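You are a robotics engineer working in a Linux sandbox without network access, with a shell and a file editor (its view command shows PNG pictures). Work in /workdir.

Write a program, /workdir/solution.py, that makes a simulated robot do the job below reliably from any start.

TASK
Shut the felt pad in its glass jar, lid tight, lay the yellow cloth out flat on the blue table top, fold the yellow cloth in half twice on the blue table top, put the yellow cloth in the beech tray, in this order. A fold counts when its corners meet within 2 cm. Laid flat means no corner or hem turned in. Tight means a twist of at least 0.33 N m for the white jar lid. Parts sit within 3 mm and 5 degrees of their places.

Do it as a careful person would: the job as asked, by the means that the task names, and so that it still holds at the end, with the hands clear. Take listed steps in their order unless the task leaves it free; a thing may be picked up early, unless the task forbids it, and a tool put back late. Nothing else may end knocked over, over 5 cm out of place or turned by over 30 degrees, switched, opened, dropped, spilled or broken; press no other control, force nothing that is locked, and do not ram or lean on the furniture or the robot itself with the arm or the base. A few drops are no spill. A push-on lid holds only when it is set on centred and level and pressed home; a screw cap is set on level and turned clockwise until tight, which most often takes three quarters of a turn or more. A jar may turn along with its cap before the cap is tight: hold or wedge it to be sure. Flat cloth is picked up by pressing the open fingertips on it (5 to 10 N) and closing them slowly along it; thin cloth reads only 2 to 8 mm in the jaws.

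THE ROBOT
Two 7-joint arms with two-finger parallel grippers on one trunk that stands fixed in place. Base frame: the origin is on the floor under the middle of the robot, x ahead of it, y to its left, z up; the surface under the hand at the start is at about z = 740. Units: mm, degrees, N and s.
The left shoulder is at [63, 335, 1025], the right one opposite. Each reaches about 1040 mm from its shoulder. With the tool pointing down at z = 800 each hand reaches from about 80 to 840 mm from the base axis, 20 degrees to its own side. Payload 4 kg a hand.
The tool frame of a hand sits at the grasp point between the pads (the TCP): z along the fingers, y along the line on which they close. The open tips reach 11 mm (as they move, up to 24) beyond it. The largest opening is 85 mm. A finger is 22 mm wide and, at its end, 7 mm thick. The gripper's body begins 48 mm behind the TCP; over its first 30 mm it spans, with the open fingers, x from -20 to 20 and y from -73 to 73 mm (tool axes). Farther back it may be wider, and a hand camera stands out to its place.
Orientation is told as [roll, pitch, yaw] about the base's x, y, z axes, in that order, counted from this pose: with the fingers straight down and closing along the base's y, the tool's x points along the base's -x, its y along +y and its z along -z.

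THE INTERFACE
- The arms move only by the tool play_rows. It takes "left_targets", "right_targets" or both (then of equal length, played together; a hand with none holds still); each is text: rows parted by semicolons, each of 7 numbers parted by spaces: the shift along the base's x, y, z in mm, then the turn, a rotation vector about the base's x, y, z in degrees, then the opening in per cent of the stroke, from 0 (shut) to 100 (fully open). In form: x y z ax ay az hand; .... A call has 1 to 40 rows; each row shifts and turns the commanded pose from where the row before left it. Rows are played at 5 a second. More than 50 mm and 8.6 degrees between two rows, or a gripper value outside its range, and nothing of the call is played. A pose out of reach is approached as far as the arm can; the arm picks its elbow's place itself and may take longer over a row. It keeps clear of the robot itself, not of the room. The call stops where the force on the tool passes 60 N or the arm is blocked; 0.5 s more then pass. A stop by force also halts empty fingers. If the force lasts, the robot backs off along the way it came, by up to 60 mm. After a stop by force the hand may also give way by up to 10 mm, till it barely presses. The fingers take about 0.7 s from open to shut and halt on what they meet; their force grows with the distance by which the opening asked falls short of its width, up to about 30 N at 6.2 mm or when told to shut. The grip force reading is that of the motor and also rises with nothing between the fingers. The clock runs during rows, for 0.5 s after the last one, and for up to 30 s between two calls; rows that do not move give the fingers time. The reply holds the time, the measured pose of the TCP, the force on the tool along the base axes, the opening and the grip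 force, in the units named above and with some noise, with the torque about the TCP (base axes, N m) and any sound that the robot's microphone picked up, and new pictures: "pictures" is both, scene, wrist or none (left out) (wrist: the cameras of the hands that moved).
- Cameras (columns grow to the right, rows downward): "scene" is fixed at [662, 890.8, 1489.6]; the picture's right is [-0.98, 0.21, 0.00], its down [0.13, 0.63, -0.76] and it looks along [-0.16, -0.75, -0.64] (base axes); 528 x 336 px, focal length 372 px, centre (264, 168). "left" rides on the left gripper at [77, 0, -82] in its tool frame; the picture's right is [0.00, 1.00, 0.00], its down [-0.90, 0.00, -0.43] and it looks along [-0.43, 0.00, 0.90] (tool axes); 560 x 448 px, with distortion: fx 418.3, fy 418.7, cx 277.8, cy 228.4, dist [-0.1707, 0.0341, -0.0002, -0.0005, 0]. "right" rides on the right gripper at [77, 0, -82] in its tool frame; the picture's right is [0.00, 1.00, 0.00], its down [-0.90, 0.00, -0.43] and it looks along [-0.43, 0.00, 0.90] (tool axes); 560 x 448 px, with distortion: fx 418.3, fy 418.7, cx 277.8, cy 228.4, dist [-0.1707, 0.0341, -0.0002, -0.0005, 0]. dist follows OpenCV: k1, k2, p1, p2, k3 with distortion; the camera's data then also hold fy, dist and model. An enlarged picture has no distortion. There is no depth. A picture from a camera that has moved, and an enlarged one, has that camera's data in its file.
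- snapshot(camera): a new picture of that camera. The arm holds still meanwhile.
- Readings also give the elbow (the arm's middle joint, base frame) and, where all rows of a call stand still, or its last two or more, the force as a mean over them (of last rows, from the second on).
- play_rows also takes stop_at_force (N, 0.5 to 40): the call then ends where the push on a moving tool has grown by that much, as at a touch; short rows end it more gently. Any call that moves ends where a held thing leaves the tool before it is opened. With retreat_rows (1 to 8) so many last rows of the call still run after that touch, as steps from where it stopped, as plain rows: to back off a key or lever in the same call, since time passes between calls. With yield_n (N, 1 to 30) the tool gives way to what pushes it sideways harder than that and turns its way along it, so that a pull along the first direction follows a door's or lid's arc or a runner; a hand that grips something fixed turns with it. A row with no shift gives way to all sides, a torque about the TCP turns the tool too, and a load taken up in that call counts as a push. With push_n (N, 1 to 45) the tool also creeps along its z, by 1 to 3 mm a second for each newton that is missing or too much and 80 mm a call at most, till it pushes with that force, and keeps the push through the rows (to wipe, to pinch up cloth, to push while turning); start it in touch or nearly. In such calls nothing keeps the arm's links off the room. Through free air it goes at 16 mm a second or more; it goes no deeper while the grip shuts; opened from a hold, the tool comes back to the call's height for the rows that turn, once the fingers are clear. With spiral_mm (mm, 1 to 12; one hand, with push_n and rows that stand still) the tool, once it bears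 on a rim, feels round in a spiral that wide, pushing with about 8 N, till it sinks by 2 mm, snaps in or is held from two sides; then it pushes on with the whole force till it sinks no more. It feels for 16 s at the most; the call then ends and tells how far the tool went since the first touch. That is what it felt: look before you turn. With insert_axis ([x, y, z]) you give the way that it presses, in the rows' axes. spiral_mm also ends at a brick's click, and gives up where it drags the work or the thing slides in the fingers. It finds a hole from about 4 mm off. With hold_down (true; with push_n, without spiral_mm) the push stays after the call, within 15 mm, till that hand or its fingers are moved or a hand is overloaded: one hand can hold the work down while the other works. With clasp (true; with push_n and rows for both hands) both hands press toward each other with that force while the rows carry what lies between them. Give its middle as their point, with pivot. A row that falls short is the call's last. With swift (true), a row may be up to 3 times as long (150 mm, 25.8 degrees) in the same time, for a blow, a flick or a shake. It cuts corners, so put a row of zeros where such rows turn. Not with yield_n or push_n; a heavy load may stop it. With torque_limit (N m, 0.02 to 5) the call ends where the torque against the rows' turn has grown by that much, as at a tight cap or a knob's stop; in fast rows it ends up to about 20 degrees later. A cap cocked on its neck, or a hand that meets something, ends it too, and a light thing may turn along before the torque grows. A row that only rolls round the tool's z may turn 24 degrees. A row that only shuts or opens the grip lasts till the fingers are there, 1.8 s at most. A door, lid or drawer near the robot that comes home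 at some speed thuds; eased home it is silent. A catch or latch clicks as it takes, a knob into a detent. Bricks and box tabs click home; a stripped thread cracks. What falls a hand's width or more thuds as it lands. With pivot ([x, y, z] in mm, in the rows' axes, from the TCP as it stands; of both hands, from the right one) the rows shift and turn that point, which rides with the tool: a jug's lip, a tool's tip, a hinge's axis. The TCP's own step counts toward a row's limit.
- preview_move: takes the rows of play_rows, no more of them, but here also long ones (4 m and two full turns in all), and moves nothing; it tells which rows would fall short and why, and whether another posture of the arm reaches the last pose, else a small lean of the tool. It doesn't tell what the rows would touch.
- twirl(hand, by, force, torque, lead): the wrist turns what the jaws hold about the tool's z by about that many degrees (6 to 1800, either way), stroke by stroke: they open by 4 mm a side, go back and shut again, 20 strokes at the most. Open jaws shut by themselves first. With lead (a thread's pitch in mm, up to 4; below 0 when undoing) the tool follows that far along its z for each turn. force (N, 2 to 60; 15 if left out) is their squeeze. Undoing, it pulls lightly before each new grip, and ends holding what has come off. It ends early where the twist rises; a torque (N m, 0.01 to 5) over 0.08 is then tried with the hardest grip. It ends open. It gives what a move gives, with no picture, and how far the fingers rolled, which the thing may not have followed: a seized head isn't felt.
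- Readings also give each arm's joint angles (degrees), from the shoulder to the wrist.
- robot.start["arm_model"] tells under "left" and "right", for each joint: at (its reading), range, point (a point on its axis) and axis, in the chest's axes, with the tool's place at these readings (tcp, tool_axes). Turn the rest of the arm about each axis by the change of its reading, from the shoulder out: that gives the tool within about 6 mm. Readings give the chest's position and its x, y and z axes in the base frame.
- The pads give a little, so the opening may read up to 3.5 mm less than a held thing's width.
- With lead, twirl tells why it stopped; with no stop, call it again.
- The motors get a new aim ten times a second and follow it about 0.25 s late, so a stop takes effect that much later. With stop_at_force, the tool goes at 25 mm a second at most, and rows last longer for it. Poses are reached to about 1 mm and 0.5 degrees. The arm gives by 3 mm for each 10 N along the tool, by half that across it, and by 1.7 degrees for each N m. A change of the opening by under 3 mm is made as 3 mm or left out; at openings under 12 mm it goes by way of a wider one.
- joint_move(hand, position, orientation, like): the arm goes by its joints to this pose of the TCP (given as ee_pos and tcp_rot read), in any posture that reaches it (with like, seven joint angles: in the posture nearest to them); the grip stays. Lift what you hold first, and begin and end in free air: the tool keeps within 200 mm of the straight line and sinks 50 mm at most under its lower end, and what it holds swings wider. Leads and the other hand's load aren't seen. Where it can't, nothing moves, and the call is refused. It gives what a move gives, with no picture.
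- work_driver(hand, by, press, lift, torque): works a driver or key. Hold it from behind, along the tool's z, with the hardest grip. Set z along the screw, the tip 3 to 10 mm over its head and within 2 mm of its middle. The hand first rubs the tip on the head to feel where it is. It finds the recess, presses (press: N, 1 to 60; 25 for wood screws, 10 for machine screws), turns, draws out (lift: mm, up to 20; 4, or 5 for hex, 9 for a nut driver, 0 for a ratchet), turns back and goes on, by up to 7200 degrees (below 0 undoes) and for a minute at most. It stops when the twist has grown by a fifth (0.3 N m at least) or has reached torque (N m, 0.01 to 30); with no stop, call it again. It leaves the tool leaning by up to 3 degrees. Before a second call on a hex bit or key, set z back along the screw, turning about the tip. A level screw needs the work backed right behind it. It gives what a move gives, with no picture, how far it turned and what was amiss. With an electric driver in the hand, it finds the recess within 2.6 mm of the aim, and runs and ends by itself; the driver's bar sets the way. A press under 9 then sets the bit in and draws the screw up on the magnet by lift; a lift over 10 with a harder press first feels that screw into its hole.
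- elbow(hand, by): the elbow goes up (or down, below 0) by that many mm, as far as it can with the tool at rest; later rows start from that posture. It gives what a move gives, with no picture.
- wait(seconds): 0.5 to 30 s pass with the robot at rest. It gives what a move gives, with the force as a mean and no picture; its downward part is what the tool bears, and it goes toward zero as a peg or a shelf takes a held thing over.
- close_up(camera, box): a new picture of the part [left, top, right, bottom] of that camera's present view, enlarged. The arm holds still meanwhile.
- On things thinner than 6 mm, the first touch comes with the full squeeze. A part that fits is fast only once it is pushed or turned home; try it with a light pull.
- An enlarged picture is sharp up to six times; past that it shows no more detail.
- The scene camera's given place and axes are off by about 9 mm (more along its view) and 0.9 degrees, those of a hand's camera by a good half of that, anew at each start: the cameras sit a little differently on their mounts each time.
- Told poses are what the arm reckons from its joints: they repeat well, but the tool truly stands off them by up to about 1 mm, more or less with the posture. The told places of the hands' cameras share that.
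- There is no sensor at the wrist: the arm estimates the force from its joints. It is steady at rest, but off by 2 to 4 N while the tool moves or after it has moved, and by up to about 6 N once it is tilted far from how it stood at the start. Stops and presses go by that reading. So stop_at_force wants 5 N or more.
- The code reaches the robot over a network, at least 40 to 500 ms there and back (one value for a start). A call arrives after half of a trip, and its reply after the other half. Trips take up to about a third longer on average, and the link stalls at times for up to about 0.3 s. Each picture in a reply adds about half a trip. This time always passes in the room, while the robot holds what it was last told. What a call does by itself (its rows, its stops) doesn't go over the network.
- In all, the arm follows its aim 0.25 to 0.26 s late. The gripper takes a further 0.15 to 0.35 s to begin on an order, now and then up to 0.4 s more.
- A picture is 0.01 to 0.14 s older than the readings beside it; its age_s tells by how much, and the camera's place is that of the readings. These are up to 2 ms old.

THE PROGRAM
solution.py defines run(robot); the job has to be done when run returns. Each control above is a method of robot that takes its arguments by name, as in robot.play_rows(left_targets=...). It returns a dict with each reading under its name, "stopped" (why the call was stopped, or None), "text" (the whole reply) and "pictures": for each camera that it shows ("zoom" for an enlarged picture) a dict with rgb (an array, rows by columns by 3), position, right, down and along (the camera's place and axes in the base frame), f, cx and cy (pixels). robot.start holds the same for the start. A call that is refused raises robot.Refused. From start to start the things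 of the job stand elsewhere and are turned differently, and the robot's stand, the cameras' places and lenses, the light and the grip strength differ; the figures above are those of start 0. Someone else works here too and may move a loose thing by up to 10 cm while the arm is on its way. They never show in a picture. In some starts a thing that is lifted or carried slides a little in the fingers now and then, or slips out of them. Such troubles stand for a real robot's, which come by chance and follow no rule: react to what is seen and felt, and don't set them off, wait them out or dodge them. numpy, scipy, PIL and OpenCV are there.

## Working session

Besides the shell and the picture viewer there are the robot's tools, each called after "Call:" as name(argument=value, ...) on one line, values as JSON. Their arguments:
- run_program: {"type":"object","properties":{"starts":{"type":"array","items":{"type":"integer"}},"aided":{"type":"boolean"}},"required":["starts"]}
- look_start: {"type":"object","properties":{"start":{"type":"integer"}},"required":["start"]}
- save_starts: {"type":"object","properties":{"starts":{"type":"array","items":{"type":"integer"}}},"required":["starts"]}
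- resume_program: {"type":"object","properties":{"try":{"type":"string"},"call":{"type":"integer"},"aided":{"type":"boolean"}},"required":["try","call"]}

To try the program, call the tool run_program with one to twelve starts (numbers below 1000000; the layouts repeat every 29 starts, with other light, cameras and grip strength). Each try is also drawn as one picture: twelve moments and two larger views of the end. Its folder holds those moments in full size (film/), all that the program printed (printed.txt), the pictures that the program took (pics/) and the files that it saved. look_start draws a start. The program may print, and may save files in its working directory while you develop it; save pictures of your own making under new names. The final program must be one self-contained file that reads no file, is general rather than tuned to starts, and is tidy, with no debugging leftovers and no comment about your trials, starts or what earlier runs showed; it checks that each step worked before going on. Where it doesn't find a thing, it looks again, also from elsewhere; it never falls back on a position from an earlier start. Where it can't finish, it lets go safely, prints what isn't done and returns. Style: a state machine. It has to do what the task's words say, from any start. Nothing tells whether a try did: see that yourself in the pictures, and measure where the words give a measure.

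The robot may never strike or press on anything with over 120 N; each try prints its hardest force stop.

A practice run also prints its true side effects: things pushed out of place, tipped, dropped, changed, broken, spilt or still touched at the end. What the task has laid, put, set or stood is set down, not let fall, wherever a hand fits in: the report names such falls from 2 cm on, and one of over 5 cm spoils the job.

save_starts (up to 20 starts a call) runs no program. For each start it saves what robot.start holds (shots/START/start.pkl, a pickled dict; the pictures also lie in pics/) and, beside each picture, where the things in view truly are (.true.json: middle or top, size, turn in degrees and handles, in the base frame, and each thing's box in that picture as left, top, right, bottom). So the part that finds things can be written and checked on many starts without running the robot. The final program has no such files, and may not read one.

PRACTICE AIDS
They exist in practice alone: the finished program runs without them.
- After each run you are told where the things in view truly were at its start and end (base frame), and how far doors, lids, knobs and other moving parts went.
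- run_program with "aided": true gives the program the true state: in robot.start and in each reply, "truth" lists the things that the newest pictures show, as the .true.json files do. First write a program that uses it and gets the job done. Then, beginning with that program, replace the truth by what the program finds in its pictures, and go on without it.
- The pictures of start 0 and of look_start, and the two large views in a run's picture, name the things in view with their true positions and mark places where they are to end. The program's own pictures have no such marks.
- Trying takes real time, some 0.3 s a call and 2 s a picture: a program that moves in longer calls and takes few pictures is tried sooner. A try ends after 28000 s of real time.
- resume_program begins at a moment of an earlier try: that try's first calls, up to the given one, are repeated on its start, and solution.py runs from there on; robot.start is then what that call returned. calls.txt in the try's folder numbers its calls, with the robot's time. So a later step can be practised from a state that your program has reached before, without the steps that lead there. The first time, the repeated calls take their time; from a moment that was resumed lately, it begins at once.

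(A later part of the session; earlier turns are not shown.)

```bash
cd /workdir && cat src/b_view.py src/c_shape.py src/e_cell.py
```

```text
# ---------------------------------------------------------------- pictures

class View:
    """A picture with its camera. `mount` corrects the told camera: a shift (mm) and a turn (degrees) in its axes."""

    def __init__(self, picture, mount=np.zeros(6), cast=(0.0, 0.0)):
        self.picture, self.cast = picture, np.array(cast, np.float32)
        told = np.array([picture["right"], picture["down"], picture["along"]], float).T
        self.position = np.asarray(picture["position"], float) + told @ mount[:3]
        self.axes = told @ cv2.Rodrigues(np.radians(mount[3:]))[0]
        self.lens = np.array([[picture["f"], 0.0, picture["cx"]], [0.0, picture.get("fy", picture["f"]), picture["cy"]],
                              [0.0, 0.0, 1.0]])
        self.distortion = np.array(picture.get("dist", np.zeros(5)), float)

    def pixels(self, points):
        """Where these points show in the picture."""
        local = (np.asarray(points, float) - self.position) @ self.axes
        plane = np.clip(local[..., :2] / np.maximum(local[..., 2:], 1e-3), -1.5, 1.5)
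        x, y, r2 = plane[..., 0], plane[..., 1], (plane ** 2).sum(-1)
        k1, k2, p1, p2, k3 = self.distortion
        scale = 1.0 + r2 * (k1 + r2 * (k2 + r2 * k3))
        bent = np.stack([x * scale + 2 * p1 * x * y + p2 * (r2 + 2 * x * x),
                         y * scale + p1 * (r2 + 2 * y * y) + 2 * p2 * x * y], -1)
        return np.where(r2[..., None] < 1.5, bent * np.diag(self.lens)[:2] + self.lens[:2, 2] - 0.5, -1e3)

    def ground(self, pixels, z):
        """Where the rays through these pixels meet the level z."""
        plane = cv2.undistortPoints(np.asarray(pixels, float).reshape(-1, 1, 2) + 0.5, self.lens, self.distortion)[:, 0]
        rays = np.column_stack([plane, np.ones(len(plane))]) @ self.axes.T
        return (self.position + rays * (z - self.position[2]) / np.minimum(rays[:, 2:], -1e-3))[:, :2]

    def sample(self, image, xy, z):
        """The image's values at a grid of places on the level z; zero where the picture ends."""
        places = np.concatenate([xy, np.full(xy.shape[:-1] + (1,), z)], -1)
        return cv2.remap(image.astype(np.float32), self.pixels(places).astype(np.float32), None, cv2.INTER_LINEAR)

    @cached_property
    def logs(self):
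        return np.log(cv2.GaussianBlur(self.picture["rgb"].astype(np.float32), (0, 0), 0.7) + 4.0)

    @cached_property
    def tints(self):
        """How red (against green) and how yellow (green against blue) each pixel is; grey has neither."""
        return -np.diff(self.logs, axis=2) - self.cast

    @cached_property
    def light(self):
        """Brightness on a log scale, counted from that of the blue top."""
        light = self.logs.mean(2)
        return light - np.median(light[self.blue] if self.blue.any() else light)

    @cached_property
    def blue(self):
        return (self.tints.sum(2) < -0.42) & (self.picture["rgb"][..., 2] > 35)

    @cached_property
    def yellow(self):
        red, yellow = self.tints.transpose(2, 0, 1)
        return (yellow > 0.22) & (red < 0.42 * yellow) & (red > -0.05) & (self.light > -1.3)

    @cached_property
    def wooden(self):
        red, yellow = self.tints.transpose(2, 0, 1)
        return (yellow > 0.18) & (red >= 0.42 * yellow) & (self.light > -1.0)

    @cached_property
    def orange(self):
        return self.wooden & (self.tints.sum(2) > 0.68)

    @cached_property
    def white(self):
        return (np.abs(self.tints).max(2) < 0.14) & (self.light > 0.1)

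    @cached_property
    def hidden(self):
        """Where the black fingers or the picture's border hide the top."""
        grey = (np.abs(self.tints).max(2) < 0.2) & (self.light < 0.3)
        grey = ndimage.binary_opening(grey, iterations=2)
        labels = ndimage.label(grey)[0]
        hidden = np.isin(labels, labels[-3][labels[-3] > 0])
        hidden[[0, -1]] = hidden[:, [0, -1]] = True
        return hidden

    def colour_cast(self):
        """The camera's cast, told by the blue top; None if too little of it shows."""
        if self.blue.sum() < 6000:
            return None
        return self.cast + np.median(self.tints[self.blue], axis=0) - BLUE_TINTS


def blobs(mask, least=20):
    """The outlines of a mask's patches in pixels, the largest first."""
    outlines = cv2.findContours(mask.astype(np.uint8), cv2.RETR_EXTERNAL, cv2.CHAIN_APPROX_NONE)[0]
    return [outline[:, 0] for outline in sorted(outlines, key=cv2.contourArea, reverse=True)
            if cv2.contourArea(outline) >= least]


@dataclass(frozen=True)
class Disc:
    """A round thing: the level at which it is looked for and its radius there, its outer radius and its height,
    the TCP's level for gripping it, and the opening asked for then."""
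    name: str
    level: float
    mark: float
    radius: float
    height: float
    grip: float
    squeeze: float


JAR = Disc("jar", TOP + 60.0, 25.3, 29.0, 60.0, TOP + 48.0, 0.0)
PAD = Disc("pad", TOP + 14.0, 17.0, 17.0, 24.0, TOP + 37.0, 27.0)
LID = Disc("lid", TOP + 13.5, 29.0, 29.3, 14.0, TOP + 23.0, 0.0)
SHUT_JAR = Disc("shut jar", TOP + 63.0, 29.0, 29.3, 66.0, TOP + 48.0, 0.0)
SHOWN = {JAR: 0.36, PAD: 0.3, LID: 0.5, SHUT_JAR: 0.5}  # the least score of a thing that is there


def find_disc(view, disc, table, near=None, within=130.0, least=1.0, tray=None):
    """The middle of the jar's dark rim, the white lid or the orange pad, and how well it shows (0 to 1).
    The part `least` of it has to be in the picture. It is not looked for in the tray."""
    step, area = (1.0, table) if near is None else (0.5, Patch(near, table.u, np.full(2, within)))
    xy = area.grid(step, 45.0)
    r = np.hypot(*np.meshgrid(*[np.arange(-44.0, 44.1, step)] * 2)).astype(np.float32)
    if disc is JAR:
        size = int(9 / step) | 1
        lines = cv2.morphologyEx(view.sample(view.light, xy, disc.level), cv2.MORPH_BLACKHAT, np.ones((size, size)))
        image, inner = np.clip(lines / 0.35, 0.0, 1.0), np.exp(-((r - disc.mark) / 1.2) ** 2)
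        outer = ((np.abs(r - disc.mark) > 4.0) & (np.abs(r - disc.mark) < 9.0)).astype(np.float32)
    else:
        image = view.sample(view.orange if disc is PAD else view.white, xy, disc.level)
        inner, outer = (r < disc.mark).astype(np.float32), ((r > disc.mark) & (r < disc.mark + 12.0)).astype(np.float32)
    shown = view.sample(np.ones(view.light.shape), xy, disc.level)
    means = [cv2.filter2D(image, -1, part) / np.maximum(cv2.filter2D(shown, -1, part), least * part.sum())
             for part in (inner, outer)]
    score = means[0] - means[1]
    score[(np.abs(table.local(xy)) > table.half - 8.0).any(-1) | (np.abs(area.local(xy)) > area.half).any(-1)] = 0.0
    if tray:
        score[(np.abs(tray.local(xy)) < tray.half + 15.0).all(-1)] = 0.0
    best = np.unravel_index(score.argmax(), score.shape)
    weights = np.clip(score - 0.9 * score[best], 0.0, None) * (np.linalg.norm(xy - xy[best], axis=-1) < 12.0) + 1e-12
    return (xy * weights[..., None]).sum((0, 1)) / weights.sum(), float(score[best])


def find_tray(view, table):
    """The tray by its rim, or None if it does not show whole."""
    xy = table.grid(2.0, 30.0)
    wood = ndimage.binary_fill_holes(view.sample(view.wooden, xy, TRAY_RIM) > 0.5)
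    found = blobs(cv2.morphologyEx(wood.astype(np.uint8), cv2.MORPH_OPEN,
                                   cv2.getStructuringElement(cv2.MORPH_ELLIPSE, (31, 31))))
    tray = Patch.around(xy[found[0][:, 1], found[0][:, 0]]) if found else None
    return replace(tray, half=TRAY_HALF) if tray and np.abs(tray.half - TRAY_HALF).max() < 15.0 else None


@dataclass
class Corner:
    """A place on the cloth's outline to take it by: the way along the line to be held, the way into the cloth,
    and the best angle between the latter and the line on which the fingers close. The fingers stand `inset` along
    that line, the outer one `outer` into the cloth. An `exact` pinch can't be turned or shifted to fit."""
    point: np.ndarray
    along: np.ndarray
    inward: np.ndarray
    angle: float = 0.0
    inset: float = 9.0
    outer: float = 7.0
    exact: bool = False
    loose: bool = False
    roll: float = 0.0


@dataclass
class Outline:
    """The cloth's outline, anticlockwise at steps of 2 mm, and whether all of it showed."""
    points: np.ndarray
    whole: bool = True

    @staticmethod
    def through(points, whole=True):
        points = np.vstack([points, points[:1]])
        lengths = np.concatenate([[0.0], np.cumsum(np.linalg.norm(np.diff(points, axis=0), axis=1))])
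        marks = np.arange(0.0, lengths[-1], 2.0)
        return Outline(np.column_stack([np.interp(marks, lengths, points[:, k]) for k in (0, 1)]), whole)

    @staticmethod
    def find(view, table, level=TOP + 2.0):
        xy = table.grid(1.0, 60.0)
        yellow = ndimage.binary_closing(view.yellow, iterations=2)
        yellow &= ndimage.binary_dilation(ndimage.binary_erosion(yellow, iterations=2), iterations=5)
        found = blobs(view.sample(yellow, xy, level) > 0.5, least=2500)
        if not found:
            return None
        rows, columns = found[0][::-1, 1], found[0][::-1, 0]
        hidden = view.sample(ndimage.binary_dilation(view.hidden, iterations=3), xy[rows, columns][None], level)[0] > 0
        on_top = (np.abs(table.local(xy[rows, columns])) < table.half - 8.0).all(1)
        points = ndimage.gaussian_filter1d(xy[rows, columns], 1.2, axis=0, mode="wrap")
        return Outline.through(points, not (hidden & on_top).any())

    @property
    def share(self):
        """The part of the cloth's full area that the outline encloses."""
        return cv2.contourArea(self.points.astype(np.float32)) / CLOTH.prod()

    @property
    def middle(self):
        moments = cv2.moments(self.points.astype(np.float32))
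        return np.array([moments["m10"], moments["m01"]]) / moments["m00"]

    def depth(self, xy):
        """How far inside of the outline a place lies."""
        return cv2.pointPolygonTest(self.points.astype(np.float32), (float(xy[0]), float(xy[1])), True)

    def stretch(self, index, sense, start, end):
        """The points from start to end mm on from the index, forward (sense 1) or back (sense -1)."""
        return self.points[(index + sense * np.arange(int(start / 2), int(end / 2) + 1)) % len(self.points)]

    def way(self, index, sense, start=6.0, end=36.0):
        """The way that the outline takes from the index."""
        run = self.stretch(index, sense, start, end)
        return unit(run[len(run) // 2:].mean(0) - run[:len(run) // 2].mean(0))

    def angle(self, index):
        """The inner angle of the outline at the index."""
        return (bearing(self.way(index, -1)) - bearing(self.way(index, 1))) % 360.0

    def tips(self):
        """The indices of the outline's outer corners."""
        before, after = self.points - np.roll(self.points, 7, 0), np.roll(self.points, -7, 0) - self.points
        turns = wrap(np.degrees(np.arctan2(after[:, 1], after[:, 0]) - np.arctan2(before[:, 1], before[:, 0])))
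        return np.flatnonzero((turns > 26.0) & (turns == ndimage.maximum_filter1d(turns, 17, mode="wrap")))

    def straight(self, index, sense):
        """For how many mm the outline runs on from the index without a bend."""
        run = self.stretch(index, sense, 0.0, 410.0) - self.points[index]
        bows = np.abs(run @ left_of(units(run).T)) * (np.arange(len(run))[:, None] <= np.arange(len(run)))
        bent = bows.max(0) > 4.0 + 0.035 * np.linalg.norm(run, axis=1)
        return 2.0 * (np.argmax(bent) - 1 if bent.any() else len(run) - 1)

    def corner(self, first, second):
        """The corner that points out between two ways at right angles, by the stretches of outline next to it."""
        index = int((self.points @ (first + second)).argmax())
        near = self.stretch(index, 1, -40.0, 40.0)
        return first * np.percentile(near @ first, 88) + second * np.percentile(near @ second, 88)

    def corners(self):
        """The four corners of a roughly square-cornered outline, anticlockwise, starting with a long side."""
        box = Patch.around(self.points)
        return np.array([self.corner(box.u * i, box.v * j) for i, j in ((-1, -1), (1, -1), (1, 1), (-1, 1))])


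def sides_of(corners):
    return np.linalg.norm(np.roll(corners, -1, 0) - corners, axis=1)


def side_corners(corners, k):
    """The two corners of the side from the k-th corner of a rectangle to the next."""
    along = unit(corners[(k + 1) % 4] - corners[k])
    return [Corner(corners[k], along, left_of(along)), Corner(corners[(k + 1) % 4], -along, left_of(along))]


# ---------------------------------------------------------------- looking about

def view_offers(side, target, distance, spin_by=0.0, aim=(17.0, 0.0), slant=0.0):
    """Poses from which the hand's camera sees the target, as nearly `slant` from straight above as may be."""
    way = azimuth(side, target)
    for angle in np.arange(-16.0, 57.0, 8.0):
        down, out = ray(angle)
        lean = ray(way) * angle + turned(np.array(aim), way + spin_by)
        if norm(lean) < 66.0:
            yield Pose(target - distance * at(ray(way) * out, -down), way + spin_by, lean, abs(angle - slant)).carrying(CAMERA)


class Cell:
    """The arms and cameras, and what is known of the top and the things on it."""

    def __init__(self, robot):
        self.arms = Arms(robot)
        self.mounts = {camera: np.zeros(6) for camera in SIDES + ("scene",)}
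        self.casts = {camera: np.zeros(2) for camera in self.mounts}
        self.top = self.tray = self.outline = None
        self.blue, self.places = [], {}

    def table(self, without=(), cloth=False):
        """The top with the things that the hands have to keep off."""
        things = [[*xy, TOP + disc.height, disc.radius] for disc, xy in self.places.items() if disc not in without]
        if self.tray:
            rim = Outline.through(replace(self.tray, half=self.tray.half - 4.0).corners).points[::8]
            things += [[*xy, TRAY_RIM, 7.0] for xy in rim]
        if cloth and self.outline:
            spots = np.vstack([self.outline.points[::7], Patch.around(self.outline.points).grid(25.0).reshape(-1, 2)])
            depths = [self.outline.depth(xy) for xy in spots]
            things += [[*xy, TOP + min(25.0 + 1.2 * depth, 85.0), min(depth, 17.0) + 1.0]
                       for xy, depth in zip(spots, depths) if depth > -1.0]
        return replace(self.top, things=np.reshape(things, (-1, 4)))

    def nearer(self, xy):
        return min(SIDES, key=lambda side: norm(xy - SHOULDER[side][:2]))

    def view(self, camera):
        """The camera's picture from the newest reply, or else a new one."""
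        picture = (self.arms.reply.get("pictures") or {}).get(camera)
        if picture is None:
            picture = self.arms.call("snapshot", camera=camera)["pictures"][camera]
        cast = View(picture, cast=self.casts[camera]).colour_cast()
        if cast is not None:
            self.casts[camera] = cast
        return View(picture, self.mounts[camera], self.casts[camera])

    def away(self, side):
        return norm(self.arms.pose(side).p - self.top.rest(side).p) > 20.0

    def retire(self, sides=SIDES):
        """Takes these hands to rest: together, or else one by one, if need be by the joints."""
        arms = self.arms
        ways = {side: self.top.way(side, arms.pose(side), self.top.rest(side)) for side in sides if self.away(side)}
        if ways and arms.can_play(ways):
            return arms.go(ways, tolerance=15.0)
        for side in sorted(ways, key=lambda side: not arms.can_play({side: ways[side]})):
            if arms.can_play({side: ways[side]}):
                arms.go({side: ways[side]}, tolerance=15.0)
            else:
                arms.swing(side, self.top.rest(side))

    def travel(self, goals, gap=STROKE, pictures="none"):
        """Takes empty hands to their goals, and any other to rest. Tells whether there was a way."""
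        for _ in range(2):
            ways = {side: self.top.way(side, self.arms.pose(side), goals.get(side) or self.top.rest(side), gap) + [Step(rows=2)]
                    for side in SIDES if side in goals or self.away(side)}
            if self.arms.can_play(ways):
                self.arms.go(ways, pictures=pictures)
                return True
            self.retire()
        return False

    def look(self, side, target, distance, **how):
        """The view of a hand's camera on the target from this far or a little more; None if the hand can't get there."""
        for further in (0.0, 70.0, 140.0, 210.0):
            pose = self.table().first(side, view_offers(side, target, distance + further, **how))
            if pose and pose.p[2] > TOP + 120.0 and self.travel({side: pose}, pictures="wrist"):
                return self.view(side)
        return None

    def find_top(self):
        """A first idea of the blue top, from the fixed camera; the arms may hide parts of it, each time others."""
        view = self.view("scene")
        self.blue += [view.ground(blob, TOP) for blob in blobs(ndimage.binary_opening(view.blue), least=600)[:2]]
        if not self.blue:
            raise Trouble("the blue top does not show")
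        fits = (Table.around(np.vstack(parts)) for count in (1, 2, 3) for parts in itertools.combinations(self.blue, count))
        self.top = min(fits, key=lambda top: norm(top.half - TOP_HALF))

    def survey(self, shift=0.0):
        """Looks over the whole top, and measures it and the tray. Returns the views."""
        views = []
        for part in (0.5, 0.0, -0.55):
            xy = self.top.point(part * self.top.half[0] + shift, 0.0)
            views.append(self.look(self.nearer(xy), at(xy, TOP), 620.0, slant=8.0 + abs(shift) / 8.0))
        views = list(filter(None, views))
        if len(views) < 2:
            raise Trouble("the top can't be looked over")
        edges = [view.ground(blob, TOP) for view in views for blob in blobs(ndimage.binary_opening(view.blue, iterations=2), 1500)]
        self.top = Table.around(np.vstack([edge for edge in edges if self.top.margin(edge.mean(0)) > 0.0]))
        self.tray = next(filter(None, (find_tray(view, self.top) for view in views)), self.tray)
        outlines = list(filter(None, (Outline.find(view, self.top) for view in views)))
        self.outline = max(outlines, key=lambda outline: (outline.whole, outline.share), default=None)
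        return views

    def search(self, discs):
        """Looks for these things all over the top, from other places each time, till all have shown."""
        for shift in (0.0, -110.0, 110.0):
            views = self.survey(shift)
            found = {disc: max((find_disc(view, disc, self.top, tray=self.tray) for view in views), key=lambda hit: hit[1])
                     for disc in discs}
            self.places = {disc: xy for disc, (xy, score) in found.items() if score > SHOWN[disc]}
            if len(self.places) == len(discs) and self.tray:
                return True
        return False

    def spot(self, disc, view):
        """Looks for the thing near its last place; notes and returns how far it has gone, or raises Trouble."""
        xy, score = find_disc(view, disc, self.top, self.places[disc]) if view else (None, 0.0)
        if score < SHOWN[disc]:
            raise Trouble(f"the {disc.name} does not show where it was")
        gone, self.places[disc] = norm(xy - self.places[disc]), xy
        return gone

    def calibrate(self, side, known):
        """Finds how the hand's camera truly sits, from views of the jar's rim; `known`: the jar's place is known well."""
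        sights = []
        for distance, spin_by, aim in ((520.0, 0.0, (12.0, 20.0)), (520.0, 0.0, (12.0, -20.0)), (230.0, -60.0, (8.0, -12.0)),
                                       (230.0, 0.0, (34.0, 0.0)), (230.0, 60.0, (8.0, 12.0))):
            view = self.look(side, at(self.places[JAR], JAR.level), distance, spin_by=spin_by, aim=aim)
            if view is None:
                continue
            guesses = [View(view.picture, np.array([0.0, 0.0, forward, 0.0, 0.0, 0.0]), view.cast) for forward in range(-24, 25, 8)]
            (xy, score), view = max(((find_disc(guess, JAR, self.top, self.places[JAR], 40.0), guess) for guess in guesses),
                                    key=lambda hit: hit[0][1])
            if score > SHOWN[JAR]:
                rim = at(xy, JAR.level)
                sights.append((view.picture, view.pixels(rim), 0.5 + norm(rim - view.position) / 700.0))

        def misfit(x):
            misses = [(View(picture, x[:6]).ground(pixel, JAR.level)[0] - self.places[JAR] - x[6:]) / spread
                      for picture, pixel, spread in sights]
            return np.concatenate(misses + [x[:3] / [3.5, 3.5, 7.0], x[3:6] / 0.4, x[6:] / (1.0 if known else 30.0)])

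        fit = least_squares(misfit, np.zeros(8))
        if len(sights) >= (2 if known else 3) and np.abs(fit.fun[:-8]).max() < 3.5:
            self.mounts[side], self.places[JAR] = fit.x[:6], self.places[JAR] + fit.x[6:]
        elif not known:
            raise Trouble(f"the views of the jar from the {side} hand do not agree")

    def look_at_cloth(self, near, level):
        """The cloth's whole outline, seen from above; it is looked for round `near` first."""
        side, best = self.nearer(near), None
        for hand, distance, spin_by in ((side, 620.0, 0.0), (side, 680.0, 0.0), (side, 680.0, 40.0), (OTHER[side], 680.0, 0.0)):
            view = self.look(hand, at(near, TOP), distance, spin_by=spin_by, aim=(20.0, 0.0), slant=8.0)
            outline = view and Outline.find(view, self.top, level)
            if outline:
                best, near = outline, Patch.around(outline.points).centre
                if outline.whole:
                    break
        if best is None:
            self.survey()
            best = self.outline
        if best is None:
            raise Trouble("the cloth does not show")
        self.outline = best
        return best

    def look_at_tray(self):
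        view = self.look(self.nearer(self.tray.centre), at(self.tray.centre, TOP), 560.0, slant=8.0)
        tray = view and find_tray(view, self.top)
        if tray:
            self.tray = tray
        else:
            self.survey()

    def let_go(self):
        """Sets down whatever the hands may hold, opens them and takes them up."""
        arms = self.arms
        shut = [side for side in SIDES if arms.asked[side] < arms.gap(side) - 1.0]
        if shut and self.top:
            inward = max(60.0 - self.top.half[1] - self.top.local(arms.pose(side).p)[1] for side in shut)
            if inward > 45.0:
                arms.play({side: [Step(arms.pose(side).shifted(at(self.top.v * (inward + 60.0), 0.0)), speed=100.0)] for side in shut})
            for side in shut:
                pose = arms.pose(side)
                arms.play({side: [Step(pose.raised(min(0.0, TOP + 27.0 - pose.p[2])), speed=100.0)]}, stop_at_force=7.0)
        arms.play({side: [Step(gap=min(STROKE, max(arms.gap(side) + 22.0, PINCH)), rows=5, ramp=True)] for side in SIDES})
        low = [side for side in SIDES if arms.pose(side).p[2] < TRAVEL]
        if low:
            arms.play({side: [Step(arms.pose(side).shifted(-45.0 * arms.pose(side).axes[:, 2] + 10.0 * UP), speed=100.0),
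                              Step(arms.pose(side).shifted(-45.0 * arms.pose(side).axes[:, 2] + 110.0 * UP))] for side in low})
```

```bash
cd /workdir && ls runs | sed -n '1,400p' | awk -F_ '{print $1}' | uniq -c | tail -35 | tr '\n' ' '; echo; ls runs/058_start3; for r in 029 030 031 032 033 034 035 036 037 038 039 040 041 042 043 044 046 047 049 050 051 052 053 054 055 056 057 058; do d=$(ls -d runs/${r}_* | head -1); echo "$d: $(grep -oh "push_n': [0-9.]*" $d/log.txt | sort | uniq -c | tr '\n' ' ')"; done
```

```text
      1 024      12 025       1 026      12 027      12 028       1 029       1 030       1 031       1 032       1 033       1 034       1 035       1 036       1 037       1 038       1 039       1 040       1 041       1 042      12 043       1 044      12 045       1 046       1 047      12 048       1 049       1 050       1 051       1 052       1 053       1 054       1 055       1 056       1 057       1 058 
calls.txt
film
film.png
log.txt
my_00_pressed.png
my_01_half.png
my_02_shut.png
my_03_raised.png
my_04_pressed.png
my_05_half.png
my_06_shut.png
my_07_pressed.png
my_08_half.png
my_09_shut.png
my_10_raised.png
my_11_pressed.png
my_12_half.png
my_13_shut.png
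my_14_hung.png
my_15_landed.png
pics
printed.txt
rec.pkl
solution.py
states.pkl
runs/029_start3:       2 push_n': 4.0       2 push_n': 8.0 
runs/030_start3:       2 push_n': 4.0       2 push_n': 8.0 
runs/031_start3: 
runs/032_start3:       2 push_n': 8.0 
runs/033_start3:       2 push_n': 8.0 
runs/034_start3:       2 push_n': 8.0 
runs/035_start3:       4 push_n': 8.0 
runs/036_start3:       6 push_n': 8.0 
runs/037_start3:       4 push_n': 22       2 push_n': 3       2 push_n': 38      16 push_n': 6.0       8 push_n': 8 
runs/038_start3:       2 push_n': 8.0 
runs/039_start3:       2 push_n': 8.0 
runs/040_start3:       4 push_n': 4.0       4 push_n': 8.0 
runs/041_start3: 
runs/042_start3:       2 push_n': 4.0       2 push_n': 8.0 
runs/043_start58:       2 push_n': 10.0      30 push_n': 4.0       9 push_n': 6.0      32 push_n': 8.0 
runs/044_start62:       5 push_n': 4.0       2 push_n': 8.0 
runs/046_start78:       6 push_n': 4.0       4 push_n': 8.0 
runs/047_start78:      12 push_n': 4.0       6 push_n': 6.0      14 push_n': 8.0 
runs/049_start3:       2 push_n': 4.0       2 push_n': 8.0 
runs/050_start3:       2 push_n': 8.0 
runs/051_start3:       2 push_n': 8.0 
runs/052_start3:       2 push_n': 8.0 
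runs/053_start3:       1 push_n':        1 push_n': 4.0       2 push_n': 8.0 
runs/054_start3:       8 push_n': 4.0       8 push_n': 8.0 
runs/055_start3:       3 push_n': 8.0 
runs/056_start3:       2 push_n': 8.0 
runs/057_start3:       2 push_n': 4.0       3 push_n': 8.0 
runs/058_start3:       2 push_n': 4.0       8 push_n': 8.0 
```

```bash
cd /workdir && grep -v PREVIEW runs/058_start3/log.txt | cut -c1-260 | head -40; cat src/exp14.py; cat tools/f2.py tools/w2.py
```

```text
STATE second_fold n=174 t=0 real=0
[2] 447.2s 16r travel<look {'pictures': 'wrist'} |l [ 536.    83.1 1245.5] h-28 l[ 24 -13] F[0.4 0.9 0.8] Mz-0.23 gap 85.2/0 |r [ 416.2 -500.2 1060.4] h-25 l[0 0] F[-0.2 -0.7  0.5] Mz-0.02 gap 84.8/0
  LOOK share 0.506 whole True flat False sides [354. 186. 359. 187.] miss 7 TRUE open 0.51 top 748.0 q [[537, 209, 743], [538, -149, 743], [541, -152, 741], [538, 204, 741]] sides [358, 4, 356, 5] diag 361,353
[3] Nones close_up _look<second_fold {'camera': 'left', 'box': [123, 59, 437, 329]}
[5] 454.8s 13r retire<rehearse  |l [ 414.2  502.3 1060. ] h26 l[0 0] F[0.9 0.9 0.6] Mz-0.14 gap 85.2/0
  PLAN fold True span 165->0.0 cost 151 turn 23 way 22 edge [-152    0] l[-165   14] cl-0 tilt8 r[-166 -150] cl-0 tilt24
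[8] 459.5s 18r travel<set_on  |l [721.1  34.3 831.2] h0 l[7 0] F[1.1 0.8 0.2] Mz-0.17 gap 50.4/0 |r [550.5  33.4 833.7] h0 l[24  0] F[ 0.1 -0.5  1.3] Mz-0.15 gap 50.1/0
[9] 460.7s 2r set_on<pinch  |l [721.2  34.5 774.7] h0 l[8 0] F[ 0.2  0.5 -0.4] Mz0.0 gap 50.4/0 |r [549.8  33.8 776. ] h0 l[24  0] F[ 0.5  0.6 -0.4] Mz-0.27 gap 50.1/0
[10] 463.2s 9r press<gather {'push_n': 8.0} |l [722.   34.1 763.4] h0 l[8 0] F[-0.5  2.2  8. ] Mz-0.22 gap 50.8/1 |r [550.1  34.9 764.4] h0 l[24  0] F[-0.4 -2.5  7.8] Mz-0.02 gap 50.8/1
[11] Nones snapshot PEEKAT<PEEKAT {'camera': 'left'}
[12] Nones snapshot PEEKAT<PEEKAT {'camera': 'right'}
   now pressed l 50.8/1 r 50.8/1 open 0.51 top 748.0 q [[537, 209, 743], [538, -148, 743], [541, -152, 741], [538, 204, 741]] sides [357, 5, 356, 5] diag 361,352
[13] 467.3s 8r gather<pinch {'push_n': 8.0} |l [722.3  34.7 766.7] h0 l[9 0] F[-0.1  2.6  7.7] Mz-0.22 gap 13.7/2 |r [550.6  35.3 767.9] h0 l[24  0] F[ 2.2 -0.6  8.2] Mz-0.25 gap 14.4/1
[14] Nones snapshot PEEKAT<PEEKAT {'camera': 'left'}
[15] Nones snapshot PEEKAT<PEEKAT {'camera': 'right'}
   now half l 13.7/2 r 14.4/1 open 0.46 top 760.0 q [[538, 193, 743], [533, -126, 743], [535, -129, 741], [540, 188, 741]] sides [319, 4, 317, 5] diag 322,314
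[16] 474.5s 6r gather<pinch  |l [720.8  33.3 768.4] h0 l[8 0] F[ 0.2 -0.4  3.9] Mz-0.21 gap 5.2/15 |r [548.8  34.3 768.2] h0 l[24  0] F[ 2.8 -0.9  2. ] Mz-0.12 gap 6.8/5
[17] 481.7s 4r squeeze<gather  |l [721.7  32.7 771.6] h0 l[8 0] F[0.6 0.5 5.2] Mz0.02 gap 2.0/24 |r [547.8  34.7 768.9] h0 l[24  0] F[ 1.4 -0.6  2.2] Mz-0.18 gap 2.9/8
[18] 483.7s 4r squeeze<gather  |r [548.7  34.3 770.6] h0 l[24  0] F[0.4 0.  1.2] Mz-0.28 gap 2.3/24
[19] Nones snapshot PEEKAT<PEEKAT {'camera': 'left'}
[20] Nones snapshot PEEKAT<PEEKAT {'camera': 'right'}
   now shut l 2.0/25 r 2.3/24 open 0.45 top 765.0 q [[520, 170, 742], [533, -127, 746], [538, -133, 741], [532, 183, 742]] sides [297, 9, 316, 17] diag 303,310
[21] 485.4s 2r pinch<lay_down  |l [720.9  34.4 776.9] h0 l[8 0] F[0.5 0.2 0.2] Mz-0.02 gap 1.6/25 |r [548.9  34.2 780.1] h0 l[24  0] F[0.9 0.1 1.1] Mz-0.25 gap 2.3/25
[22] Nones snapshot PEEKAT<PEEKAT {'camera': 'left'}
[23] Nones snapshot PEEKAT<PEEKAT {'camera': 'right'}
   now raised l 1.6/25 r 2.3/25 open 0.45 top 775.0 q [[522, 171, 742], [533, -127, 743], [538, -133, 741], [534, 184, 742]] sides [298, 8, 317, 17] diag 304,311
[24] 489.4s 5r pinch<lay_down  |l [720.7  34.2 772.6] h-0 l[8 0] F[1.  0.5 0.4] Mz-0.01 gap 55.6/0 |r [548.6  34.7 774. ] h0 l[24  0] F[ 1.1 -0.6  2.8] Mz-0.03 gap 56.4/0
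[25] 491.9s 9r press<gather {'push_n': 8.0} |l [721.3  33.  761.4] h-0 l[8 0] F[-0.7  0.3  7.4] Mz-0.09 gap 56.8/1 |r [549.8  34.9 764.7] h0 l[24  1] F[ 0.3 -1.2  7.1] Mz0.0 gap 57.2/1
[26] Nones snapshot PEEKAT<PEEKAT {'camera': 'left'}
[27] Nones snapshot PEEKAT<PEEKAT {'camera': 'right'}
   now pressed l 56.8/1 r 57.2/1 open 0.45 top 768.0 q [[520, 167, 741], [534, -129, 743], [539, -136, 741], [532, 183, 742]] sides [296, 8, 319, 20] diag 303,312
[28] 497.1s 8r gather<pinch {'push_n': 8.0} |l [722.3  31.7 766.4] h0 l[ 9 -1] F[ 0.9 -0.9  7.9] Mz-0.07 gap 13.7/1 |r [549.2  36.5 769.2] h0 l[24  1] F[0.1 1.9 8.2] Mz-0.18 gap 13.7/2
[29] Nones snapshot PEEKAT<PEEKAT {'camera': 'left'}
[30] Nones snapshot PEEKAT<PEEKAT {'camera': 'right'}
   now half l 13.7/1 r 13.7/2 open 0.43 top 777.0 q [[503, 141, 741], [535, -113, 743], [543, -127, 741], [513, 160, 742]] sides [256, 16, 288, 21] diag 270,273
[31] 504.4s 6r gather<pinch  |l [721.   33.5 766.3] h-0 l[8 0] F[0.5 0.  3.7] Mz-0.13 gap 0.0/1 |r [548.   34.2 769.5] h0 l[24  0] F[1.5 0.1 0.6] Mz-0.18 gap 4.4/25
[32] 506.4s 4r squeeze<gather  |l [720.8  34.4 766.3] h-0 l[8 0] F[1.  0.4 3.1] Mz0.04 gap 0.0/21
[33] Nones snapshot PEEKAT<PEEKAT {'camera': 'left'}
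[34] Nones snapshot PEEKAT<PEEKAT {'camera': 'right'}
   now shut l 0.0/21 r 4.4/26 open 0.41 top 779.0 q [[500, 132, 741], [537, -110, 743], [547, -125, 741], [508, 152, 742]] sides [244, 18, 279, 21] diag 261,263

STOP = lambda name, clock: False
KK = [0]
def PEEKAT(c, tag):
    A = c.arms
    if tag in P.get('pics', ()):
        ims = [SPY.snapshot(camera=s)['pictures'][s]['rgb'][:, :, ::-1] for s in SIDES]
        cv2.imwrite(f'my_{KK[0]:02d}_{tag}.png', np.vstack(ims)); KK[0] += 1
    else: SPY.snapshot(camera='scene')
    log('   now', tag, *[f"{s[0]} {A.gap(s)}/{A.grip(s):.0f}" for s in SIDES], tcloth())
def main(robot):
    global JOB, PINCH, GATHER
    JOB, state = load_state(robot, P['run'], P['n'])
    c = JOB.cloth; A = c.arms
    for i, (opening, d, roll, k) in enumerate(P['trials']):
        O = c.look(TOP + 4.0); q = O.corners()
        ks = sorted((1, 3), key=lambda j: side_corners(q, j)[0].inward @ c.cell.top.u)
        PINCH, GATHER = opening, (opening - 14.0) / 2
        cs = [replace(x, inset=13.0, outer=d - opening, exact=True, roll=roll) for x in side_corners(q, ks[k])]
        found = sorted(pinches(c.cell.table(), cs, O, 1.0), key=cost_of)
        holds = next(h for h in found if c.rehearse([h]))
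        log('  PLAN trial', opening, d, roll, k, {s: (h.point, h.lean, round(h.heading)) for s, h in holds.items()})
        try: c.pinch(holds)
        except Trouble as t:
            print(t); continue
        down = {s: A.pose(s) for s in SIDES}
        c.follow([{s: p.shifted(at(holds[s].closing * 25, 110)) for s, p in down.items()}], 120.)
        A.call('wait', seconds=0.8); PEEKAT(c, 'hung')
        c.follow([{s: p.shifted(at(holds[s].closing * -4, 25)) for s, p in down.items()},
                  {s: Pose(p.p + UP * 2, p.heading, holds[s].lean - holds[s].closing * roll / 2) for s, p in down.items()}], 80.)
        c.release({s: -h.closing for s, h in holds.items()}, PINCH)
    c.look(TOP + 4.0)
import re,sys,glob,numpy as np
from scipy.spatial.distance import pdist
for d in sorted(sum([glob.glob(f'/workdir/runs/{a}*') for a in sys.argv[1:]],[])):
    print(d.split('/')[-1]); way=None; U=None
    for l in open(d+'/log.txt'):
        if 'PLAN' in l: print(l[:150].rstrip())
        elif l.startswith('PRINT') or 'PREVIEW' in l or 'Traceback' in l or l.startswith('END'): print(l[:200].rstrip())
        elif 'squeeze<' in l: print('     sq',re.findall(r'gap (\S+)',l))
        elif 'follow<' in l and '|' in l: print('     fo',re.findall(r'\|(\w \[.*?\]) (h\S+ l\[.*?\])',l))
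        elif (' now ' in l or 'LOOK' in l) and ' q [' in l:
            q=np.array(eval(re.search(r'q (\[\[.*\]\])',l)[1]),float)
            print('  ',l.split('open')[0].strip()[:80] if 'opened' not in l else 'opened',q.astype(int).tolist(),'max %.0f'%pdist(q).max())
import cv2,numpy as np,glob,sys
# both wrist cameras of my_*.png pairs, one row per run
rows=[]; S=float(sys.argv[1])
for r in sys.argv[2:]:
    ims=[cv2.imread(f) for f in sorted(glob.glob(f'/workdir/runs/{r}*/my_*'))]
    rows.append(cv2.resize(np.hstack([np.vstack([im[110:448,40:520],im[558:,40:520]]) for im in ims]),None,fx=S,fy=S,interpolation=cv2.INTER_AREA))
w=max(r.shape[1] for r in rows)
cv2.imwrite('/workdir/out/m.png',np.vstack([np.pad(r,((0,4),(0,w-r.shape[1]),(0,0))) for r in rows]))
```

```bash
cd /workdir && grep -v PREVIEW runs/037_start3/log.txt | grep -v snapshot | cut -c1-230 | head -60; sed -n '/^def main/,$p' runs/037_start3/solution.py | tail -40
```

```text
[3] 452.2s 40r travel<main  |l [ 416.6  499.9 1059.6] h25 l[0 0] F[0.  0.6 0. ] Mz-0.04 gap 49.7/0 |r [547.4  27.2 831.6] h180 l[0 0] F[0.3 0.3 0.2] Mz-0.14 gap 50.1/0
[4] 453.3s 2r travel<main  |l [ 416.8  499.8 1059.3] h25 l[0 0] F[0.1 0.6 0.1] Mz-0.03 gap 49.7/0 |r [547.3  27.2 831.1] h180 l[0 0] F[-0.3  0.2 -0.4] Mz-0.16 gap 50.1/0
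[5] 454.5s 3r main<run  |r [547.6  28.8 768.9] h-180 l[0 0] F[-0.2  0.6  0.4] Mz-0.01 gap 50.1/0
[6] 457.2s 10r main<run {'push_n': 22} |r [549.6  31.1 762.1] h180 l[0 0] F[-3.3 -4.  22.1] Mz-0.13 gap 52.8/5
   now pressed 1.7666666666666515 [-3.3 -4.  22.1]
[7] 465.7s 8r main<run {'push_n': 22} |r [553.1  31.  766.4] h180 l[1 0] F[ 0.9 -2.1 20.8] Mz-0.09 gap 7.5/7
[8] 467.2s 4r main<run  |r [547.9  28.8 777.3] h180 l[0 0] F[0.3 0.8 1.5] Mz-0.1 gap 2.3/24
[9] Nones close_up shot<main {'camera': 'right', 'box': [170, 190, 390, 390]}
   now 0_w50_t0_i11_p22_r6 2.3/24 z 777.3 upper 315 lower 323
[10] 468.4s 1r main<run  |r [548.8  29.5 766.9] h180 l[0 0] F[ 0.5 -0.7  5.3] Mz-0.09 gap 2.3/25
[11] 470.1s 5r main<run {'push_n': 6.0} |r [548.8  29.5 766.9] h180 l[0 0] F[ 0.4 -0.7  5.8] Mz-0.11 gap 2.3/25
[12] 472.2s 3r main<run {'push_n': 6.0} |r [548.   28.9 763.5] h180 l[0 0] F[-0.3 -0.5  3.9] Mz-0.05 gap 50.1/0
[13] 473.2s 1r main<run  |r [548.2  28.6 791.8] h180 l[0 0] F[ 0.8  0.1 -0.6] Mz0.0 gap 50.1/0
[15] 475.4s 5r main<run  |r [535.4 -39.7 771.6] h-180 l[24  0] F[ 1.4 -1.8  0.7] Mz-0.02 gap 50.1/0
[16] 478.1s 10r main<run {'push_n': 22} |r [537.8 -38.5 763.9] h-180 l[24  0] F[-2.1 -1.  21.7] Mz-0.16 gap 52.4/6
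   now pressed 0.8504726207665954 [-2.1 -1.  21.7]
[17] 481.5s 8r main<run {'push_n': 22} |r [539.7 -36.3 767.4] h-180 l[24  0] F[ 0.2 -0.9 22.4] Mz-0.05 gap 12.3/23
[18] 482.9s 4r main<run  |r [535.9 -40.  780.5] h-180 l[24  0] F[ 0.7 -0.3  1.3] Mz-0.08 gap 12.0/21
[19] Nones close_up shot<main {'camera': 'right', 'box': [170, 190, 390, 390]}
   now 1_w50_t24_i11_p22_r6 12.0/21 z 780.5 upper 300 lower 313
[20] 484.1s 1r main<run  |r [536.1 -38.9 768.9] h-180 l[24  0] F[-0.5  0.6  4.3] Mz-0.16 gap 12.0/21
[21] 485.8s 5r main<run {'push_n': 6.0} |r [536.1 -38.9 768.8] h-180 l[24  0] F[-0.5  0.3  6. ] Mz-0.17 gap 12.0/22
[22] 487.9s 3r main<run {'push_n': 6.0} |r [535.7 -38.9 765.6] h-180 l[24  0] F[ 0.6 -0.6  4. ] Mz-0.19 gap 50.8/1
[23] 488.9s 1r main<run  |r [536.  -40.3 793.5] h-180 l[24  0] F[ 1.  -0.6 -0.1] Mz-0.21 gap 50.4/0
[25] 490.8s 5r main<run  |r [530.3  70.9 761.8] h180 l[0 0] F[ 0.4  0.5 -0.3] Mz0.01 gap 80.3/0
[26] 493.5s 10r main<run {'push_n': 8} |r [531.6  71.8 754.7] h180 l[0 0] F[-0.4 -0.6  8.3] Mz0.02 gap 82.0/3
   now pressed 1.9692307692307622 [-0.4 -0.6  8.3]
[27] 497.8s 10r main<run {'push_n': 8} |r [532.8  71.6 766.7] h180 l[0 0] F[-0.6 -1.7  8.1] Mz-0.07 gap 9.2/24
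[28] 499.8s 4r main<run  |r [530.8  70.3 782.7] h180 l[0 0] F[ 0.6 -0.7 -0.9] Mz-0.03 gap 4.0/26
[29] Nones close_up shot<main {'camera': 'right', 'box': [170, 190, 390, 390]}
   now 2_w80_t0_i11_p8_r8 4.0/26 z 782.7 upper 263 lower 287
[30] 500.9s 1r main<run  |r [531.   70.5 768.5] h180 l[0 0] F[ 0.8 -0.4  0. ] Mz0.0 gap 4.0/25
[31] 502.6s 5r main<run {'push_n': 6.0} |r [531.8  71.3 767.3] h180 l[0 0] F[ 0.9 -0.8  6.1] Mz-0.01 gap 4.0/24
[32] 504.7s 3r main<run {'push_n': 6.0} |r [530.7  70.4 757.8] h180 l[0 0] F[ 0.1 -1.2  0.6] Mz0.06 gap 80.9/0
[33] 505.6s 1r main<run  |r [530.7  70.6 787.7] h180 l[0 0] F[ 0.7  0.8 -0.4] Mz-0.02 gap 80.9/0
[35] 507.9s 7r main<run  |r [513.5 -90.2 769.8] h180 l[0 0] F[ 0.  -0.5  1. ] Mz0.04 gap 49.7/0
[36] 510.6s 10r main<run {'push_n': 3} |r [513.5 -89.9 764. ] h180 l[0 0] F[ 0.9 -0.2  0.7] Mz-0.04 gap 49.7/0
   now pressed 3.6666666666666288 [ 0.9 -0.2  0.7]
[37] 519.3s 8r main<run {'push_n': 3} |r [514.  -90.3 766.5] h-180 l[0 0] F[-0.7  0.   3.7] Mz-0.03 gap 4.4/3
[38] 521.3s 4r main<run  |r [513.4 -90.3 785.5] h-180 l[0 0] F[-0.4  0.1 -0.4] Mz-0.02 gap 2.3/25
[39] Nones close_up shot<main {'camera': 'right', 'box': [170, 190, 390, 390]}
   now 3_w50_t0_i11_p3_r6 2.3/25 z 785.5 upper 284 lower 337
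[40] 522.5s 1r main<run  |r [513.8 -90.2 771.7] h-180 l[0 0] F[1.  0.  1.1] Mz0.03 gap 2.3/25
[41] 524.1s 5r main<run {'push_n': 6.0} |r [513.9 -89.9 766.6] h-180 l[0 0] F[ 0.1 -1.   3.4] Mz-0.02 gap 2.3/24
[42] 526.2s 3r main<run {'push_n': 6.0} |r [513.7 -90.6 763.4] h-180 l[0 0] F[ 0.5 -0.9  3. ] Mz-0.1 gap 50.4/0
[43] 527.1s 1r main<run  |r [513.9 -90.3 792.5] h-180 l[0 0] F[-0.6 -0.5  0.7] Mz-0.05 gap 50.4/0
[45] 529.2s 5r main<run  |r [515.9   0.  768.6] h180 l[0 0] F[ 0.2 -1.3  0.4] Mz-0.07 gap 50.4/0
[46] 531.9s 10r main<run {'push_n': 8} |r [517.1   0.7 763.2] h180 l[0 0] F[ 0.  -2.   7.3] Mz-0.02 gap 50.8/1
   now pressed 2.8666666666666742 [ 0.  -2.   7.3]
[47] 539.5s 3r main<run {'push_n': 8} |r [518.   -0.2 766.7] h180 l[0 0] F[ 0.3 -1.7  8.2] Mz-0.07 gap 6.4/3
[48] 541.0s 4r main<run  |r [516.1   0.  784.4] h180 l[0 0] F[ 0.7  0.4 -0.7] Mz-0.04 gap 3.6/25
[49] Nones close_up shot<main {'camera': 'right', 'box': [170, 190, 390, 390]}
   now 4_w50_t0_i11_p8_r1 3.6/25 z 784.4 upper 265 lower 298
[50] 542.1s 1r main<run  |r [516.5   0.3 770.2] h180 l[0 0] F[-0.1 -1.   0.4] Mz0.1 gap 3.6/25
[51] 543.8s 5r main<run {'push_n': 6.0} |r [516.7   0.7 767.1] h180 l[0 0] F[-2.2 -1.   5.7] Mz-0.06 gap 3.6/25
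[52] 545.9s 3r main<run {'push_n': 6.0} |r [516.7   0.7 763.4] h180 l[0 0] F[ 0.6 -0.5  4.1] Mz-0.09 gap 50.4/0
[53] 546.8s 1r main<run  |r [516.1   0.3 790.7] h180 l[0 0] F[ 0.7 -1.   0.2] Mz-0.04 gap 50.4/0
[55] 548.5s 4r main<run  |r [535.9 -60.3 769.6] h-180 l[0 0] F[ 0.9 -0.6  1.1] Mz0.01 gap 50.4/0
[56] 551.2s 10r main<run {'push_n': 8} |r [536.  -60.2 763.4] h-180 l[0 0] F[ 0.7 -1.   7.5] Mz0.02 gap 50.8/2
   now pressed 3.066666666666606 [ 0.7 -1.   7.5]
def main(robot): _run(robot)
def run(robot):
    global SPY
    SPY = Spy(robot)
    try: main(SPY)
    except Enough: log('ENOUGH')
    except Exception: log(traceback.format_exc()); print('EXC')
    log('END', SPY.clock, f'real {time.time() - SPY.t0:.0f}')

STOP = lambda name, clock: False
def main(robot):
    job, state = load_state(robot, '028_start3', 174); A = job.cell.arms; cell = job.cell; s = 'right'
    def shot(tag):
        r = SPY.close_up(camera=s, box=[170, 190, 390, 390])['pictures']['zoom']['rgb']
        cv2.imwrite(f'my_{tag}.png', r[:, :, ::-1])
        q = np.array(SPY.truth['yellow cloth']['own_corners'])
        log('   now', tag, f"{A.gap(s)}/{A.reply[s + '_grasp_force']:.0f} z {A.pose(s).p[2]:.1f} upper {norm(q[0]-q[1]):.0f} lower {norm(q[2]-q[3]):.0f}")
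    for k, (y, W, tilt, inset, push, rows) in enumerate(TESTS):
        SPY.snapshot(camera='scene'); q = np.array(SPY.truth['yellow cloth']['own_corners']); x = np.interp(y, [q[1][1], q[0][1]], [q[1][0], q[0][0]])
        pose = Pose(at((x + inset, y), TOP + 1.), 180., (tilt, 0.)).carrying([11. * np.sign(tilt), 0, tip_length(W)])
        if not k: cell.travel({s: pose.raised(70.)}, W)
        A.go({s: [Step(pose.raised(25.), W, speed=150.), Step(pose.raised(8.), speed=150.)]}, tolerance=12.)
        A.play({s: [Step(rows=10)]}, push_n=push, insert_axis=DOWN); log('   now pressed', A.pose(s).p[2] - pose.p[2] + 1., A.force(s))
        A.play({s: [Step(gap=14., rows=rows, ramp=True), Step(gap=0., rows=2)]}, push_n=push, insert_axis=DOWN)
        A.play({s: [Step(A.pose(s).raised(20. + push * .3), speed=100.), Step(rows=2)]}); shot(f'{k}_w{W}_t{tilt}_i{inset}_p{push}_r{rows}')
        A.play({s: [Step(A.pose(s).raised(-14.), speed=100.)]})
        A.play({s: [Step(rows=5)]}, push_n=6., insert_axis=DOWN)
        A.play({s: [Step(gap=W, rows=3, ramp=True)]}, push_n=6., insert_axis=DOWN)
        A.play({s: [Step(A.pose(s).raised(30.), speed=150.)]})
TESTS = [(29, 50, 0, 11, 22, 6), (-40, 50, 24, 11, 22, 6), (70, 80, 0, 11, 8, 8), (-90, 50, 0, 11, 3, 6), (0, 50, 0, 11, 8, 1), (-60, 50, 0, 40, 8, 6), (50, 50, 0, 11, 38, 6), (-20, 30, 0, 11, 8, 4)]
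```

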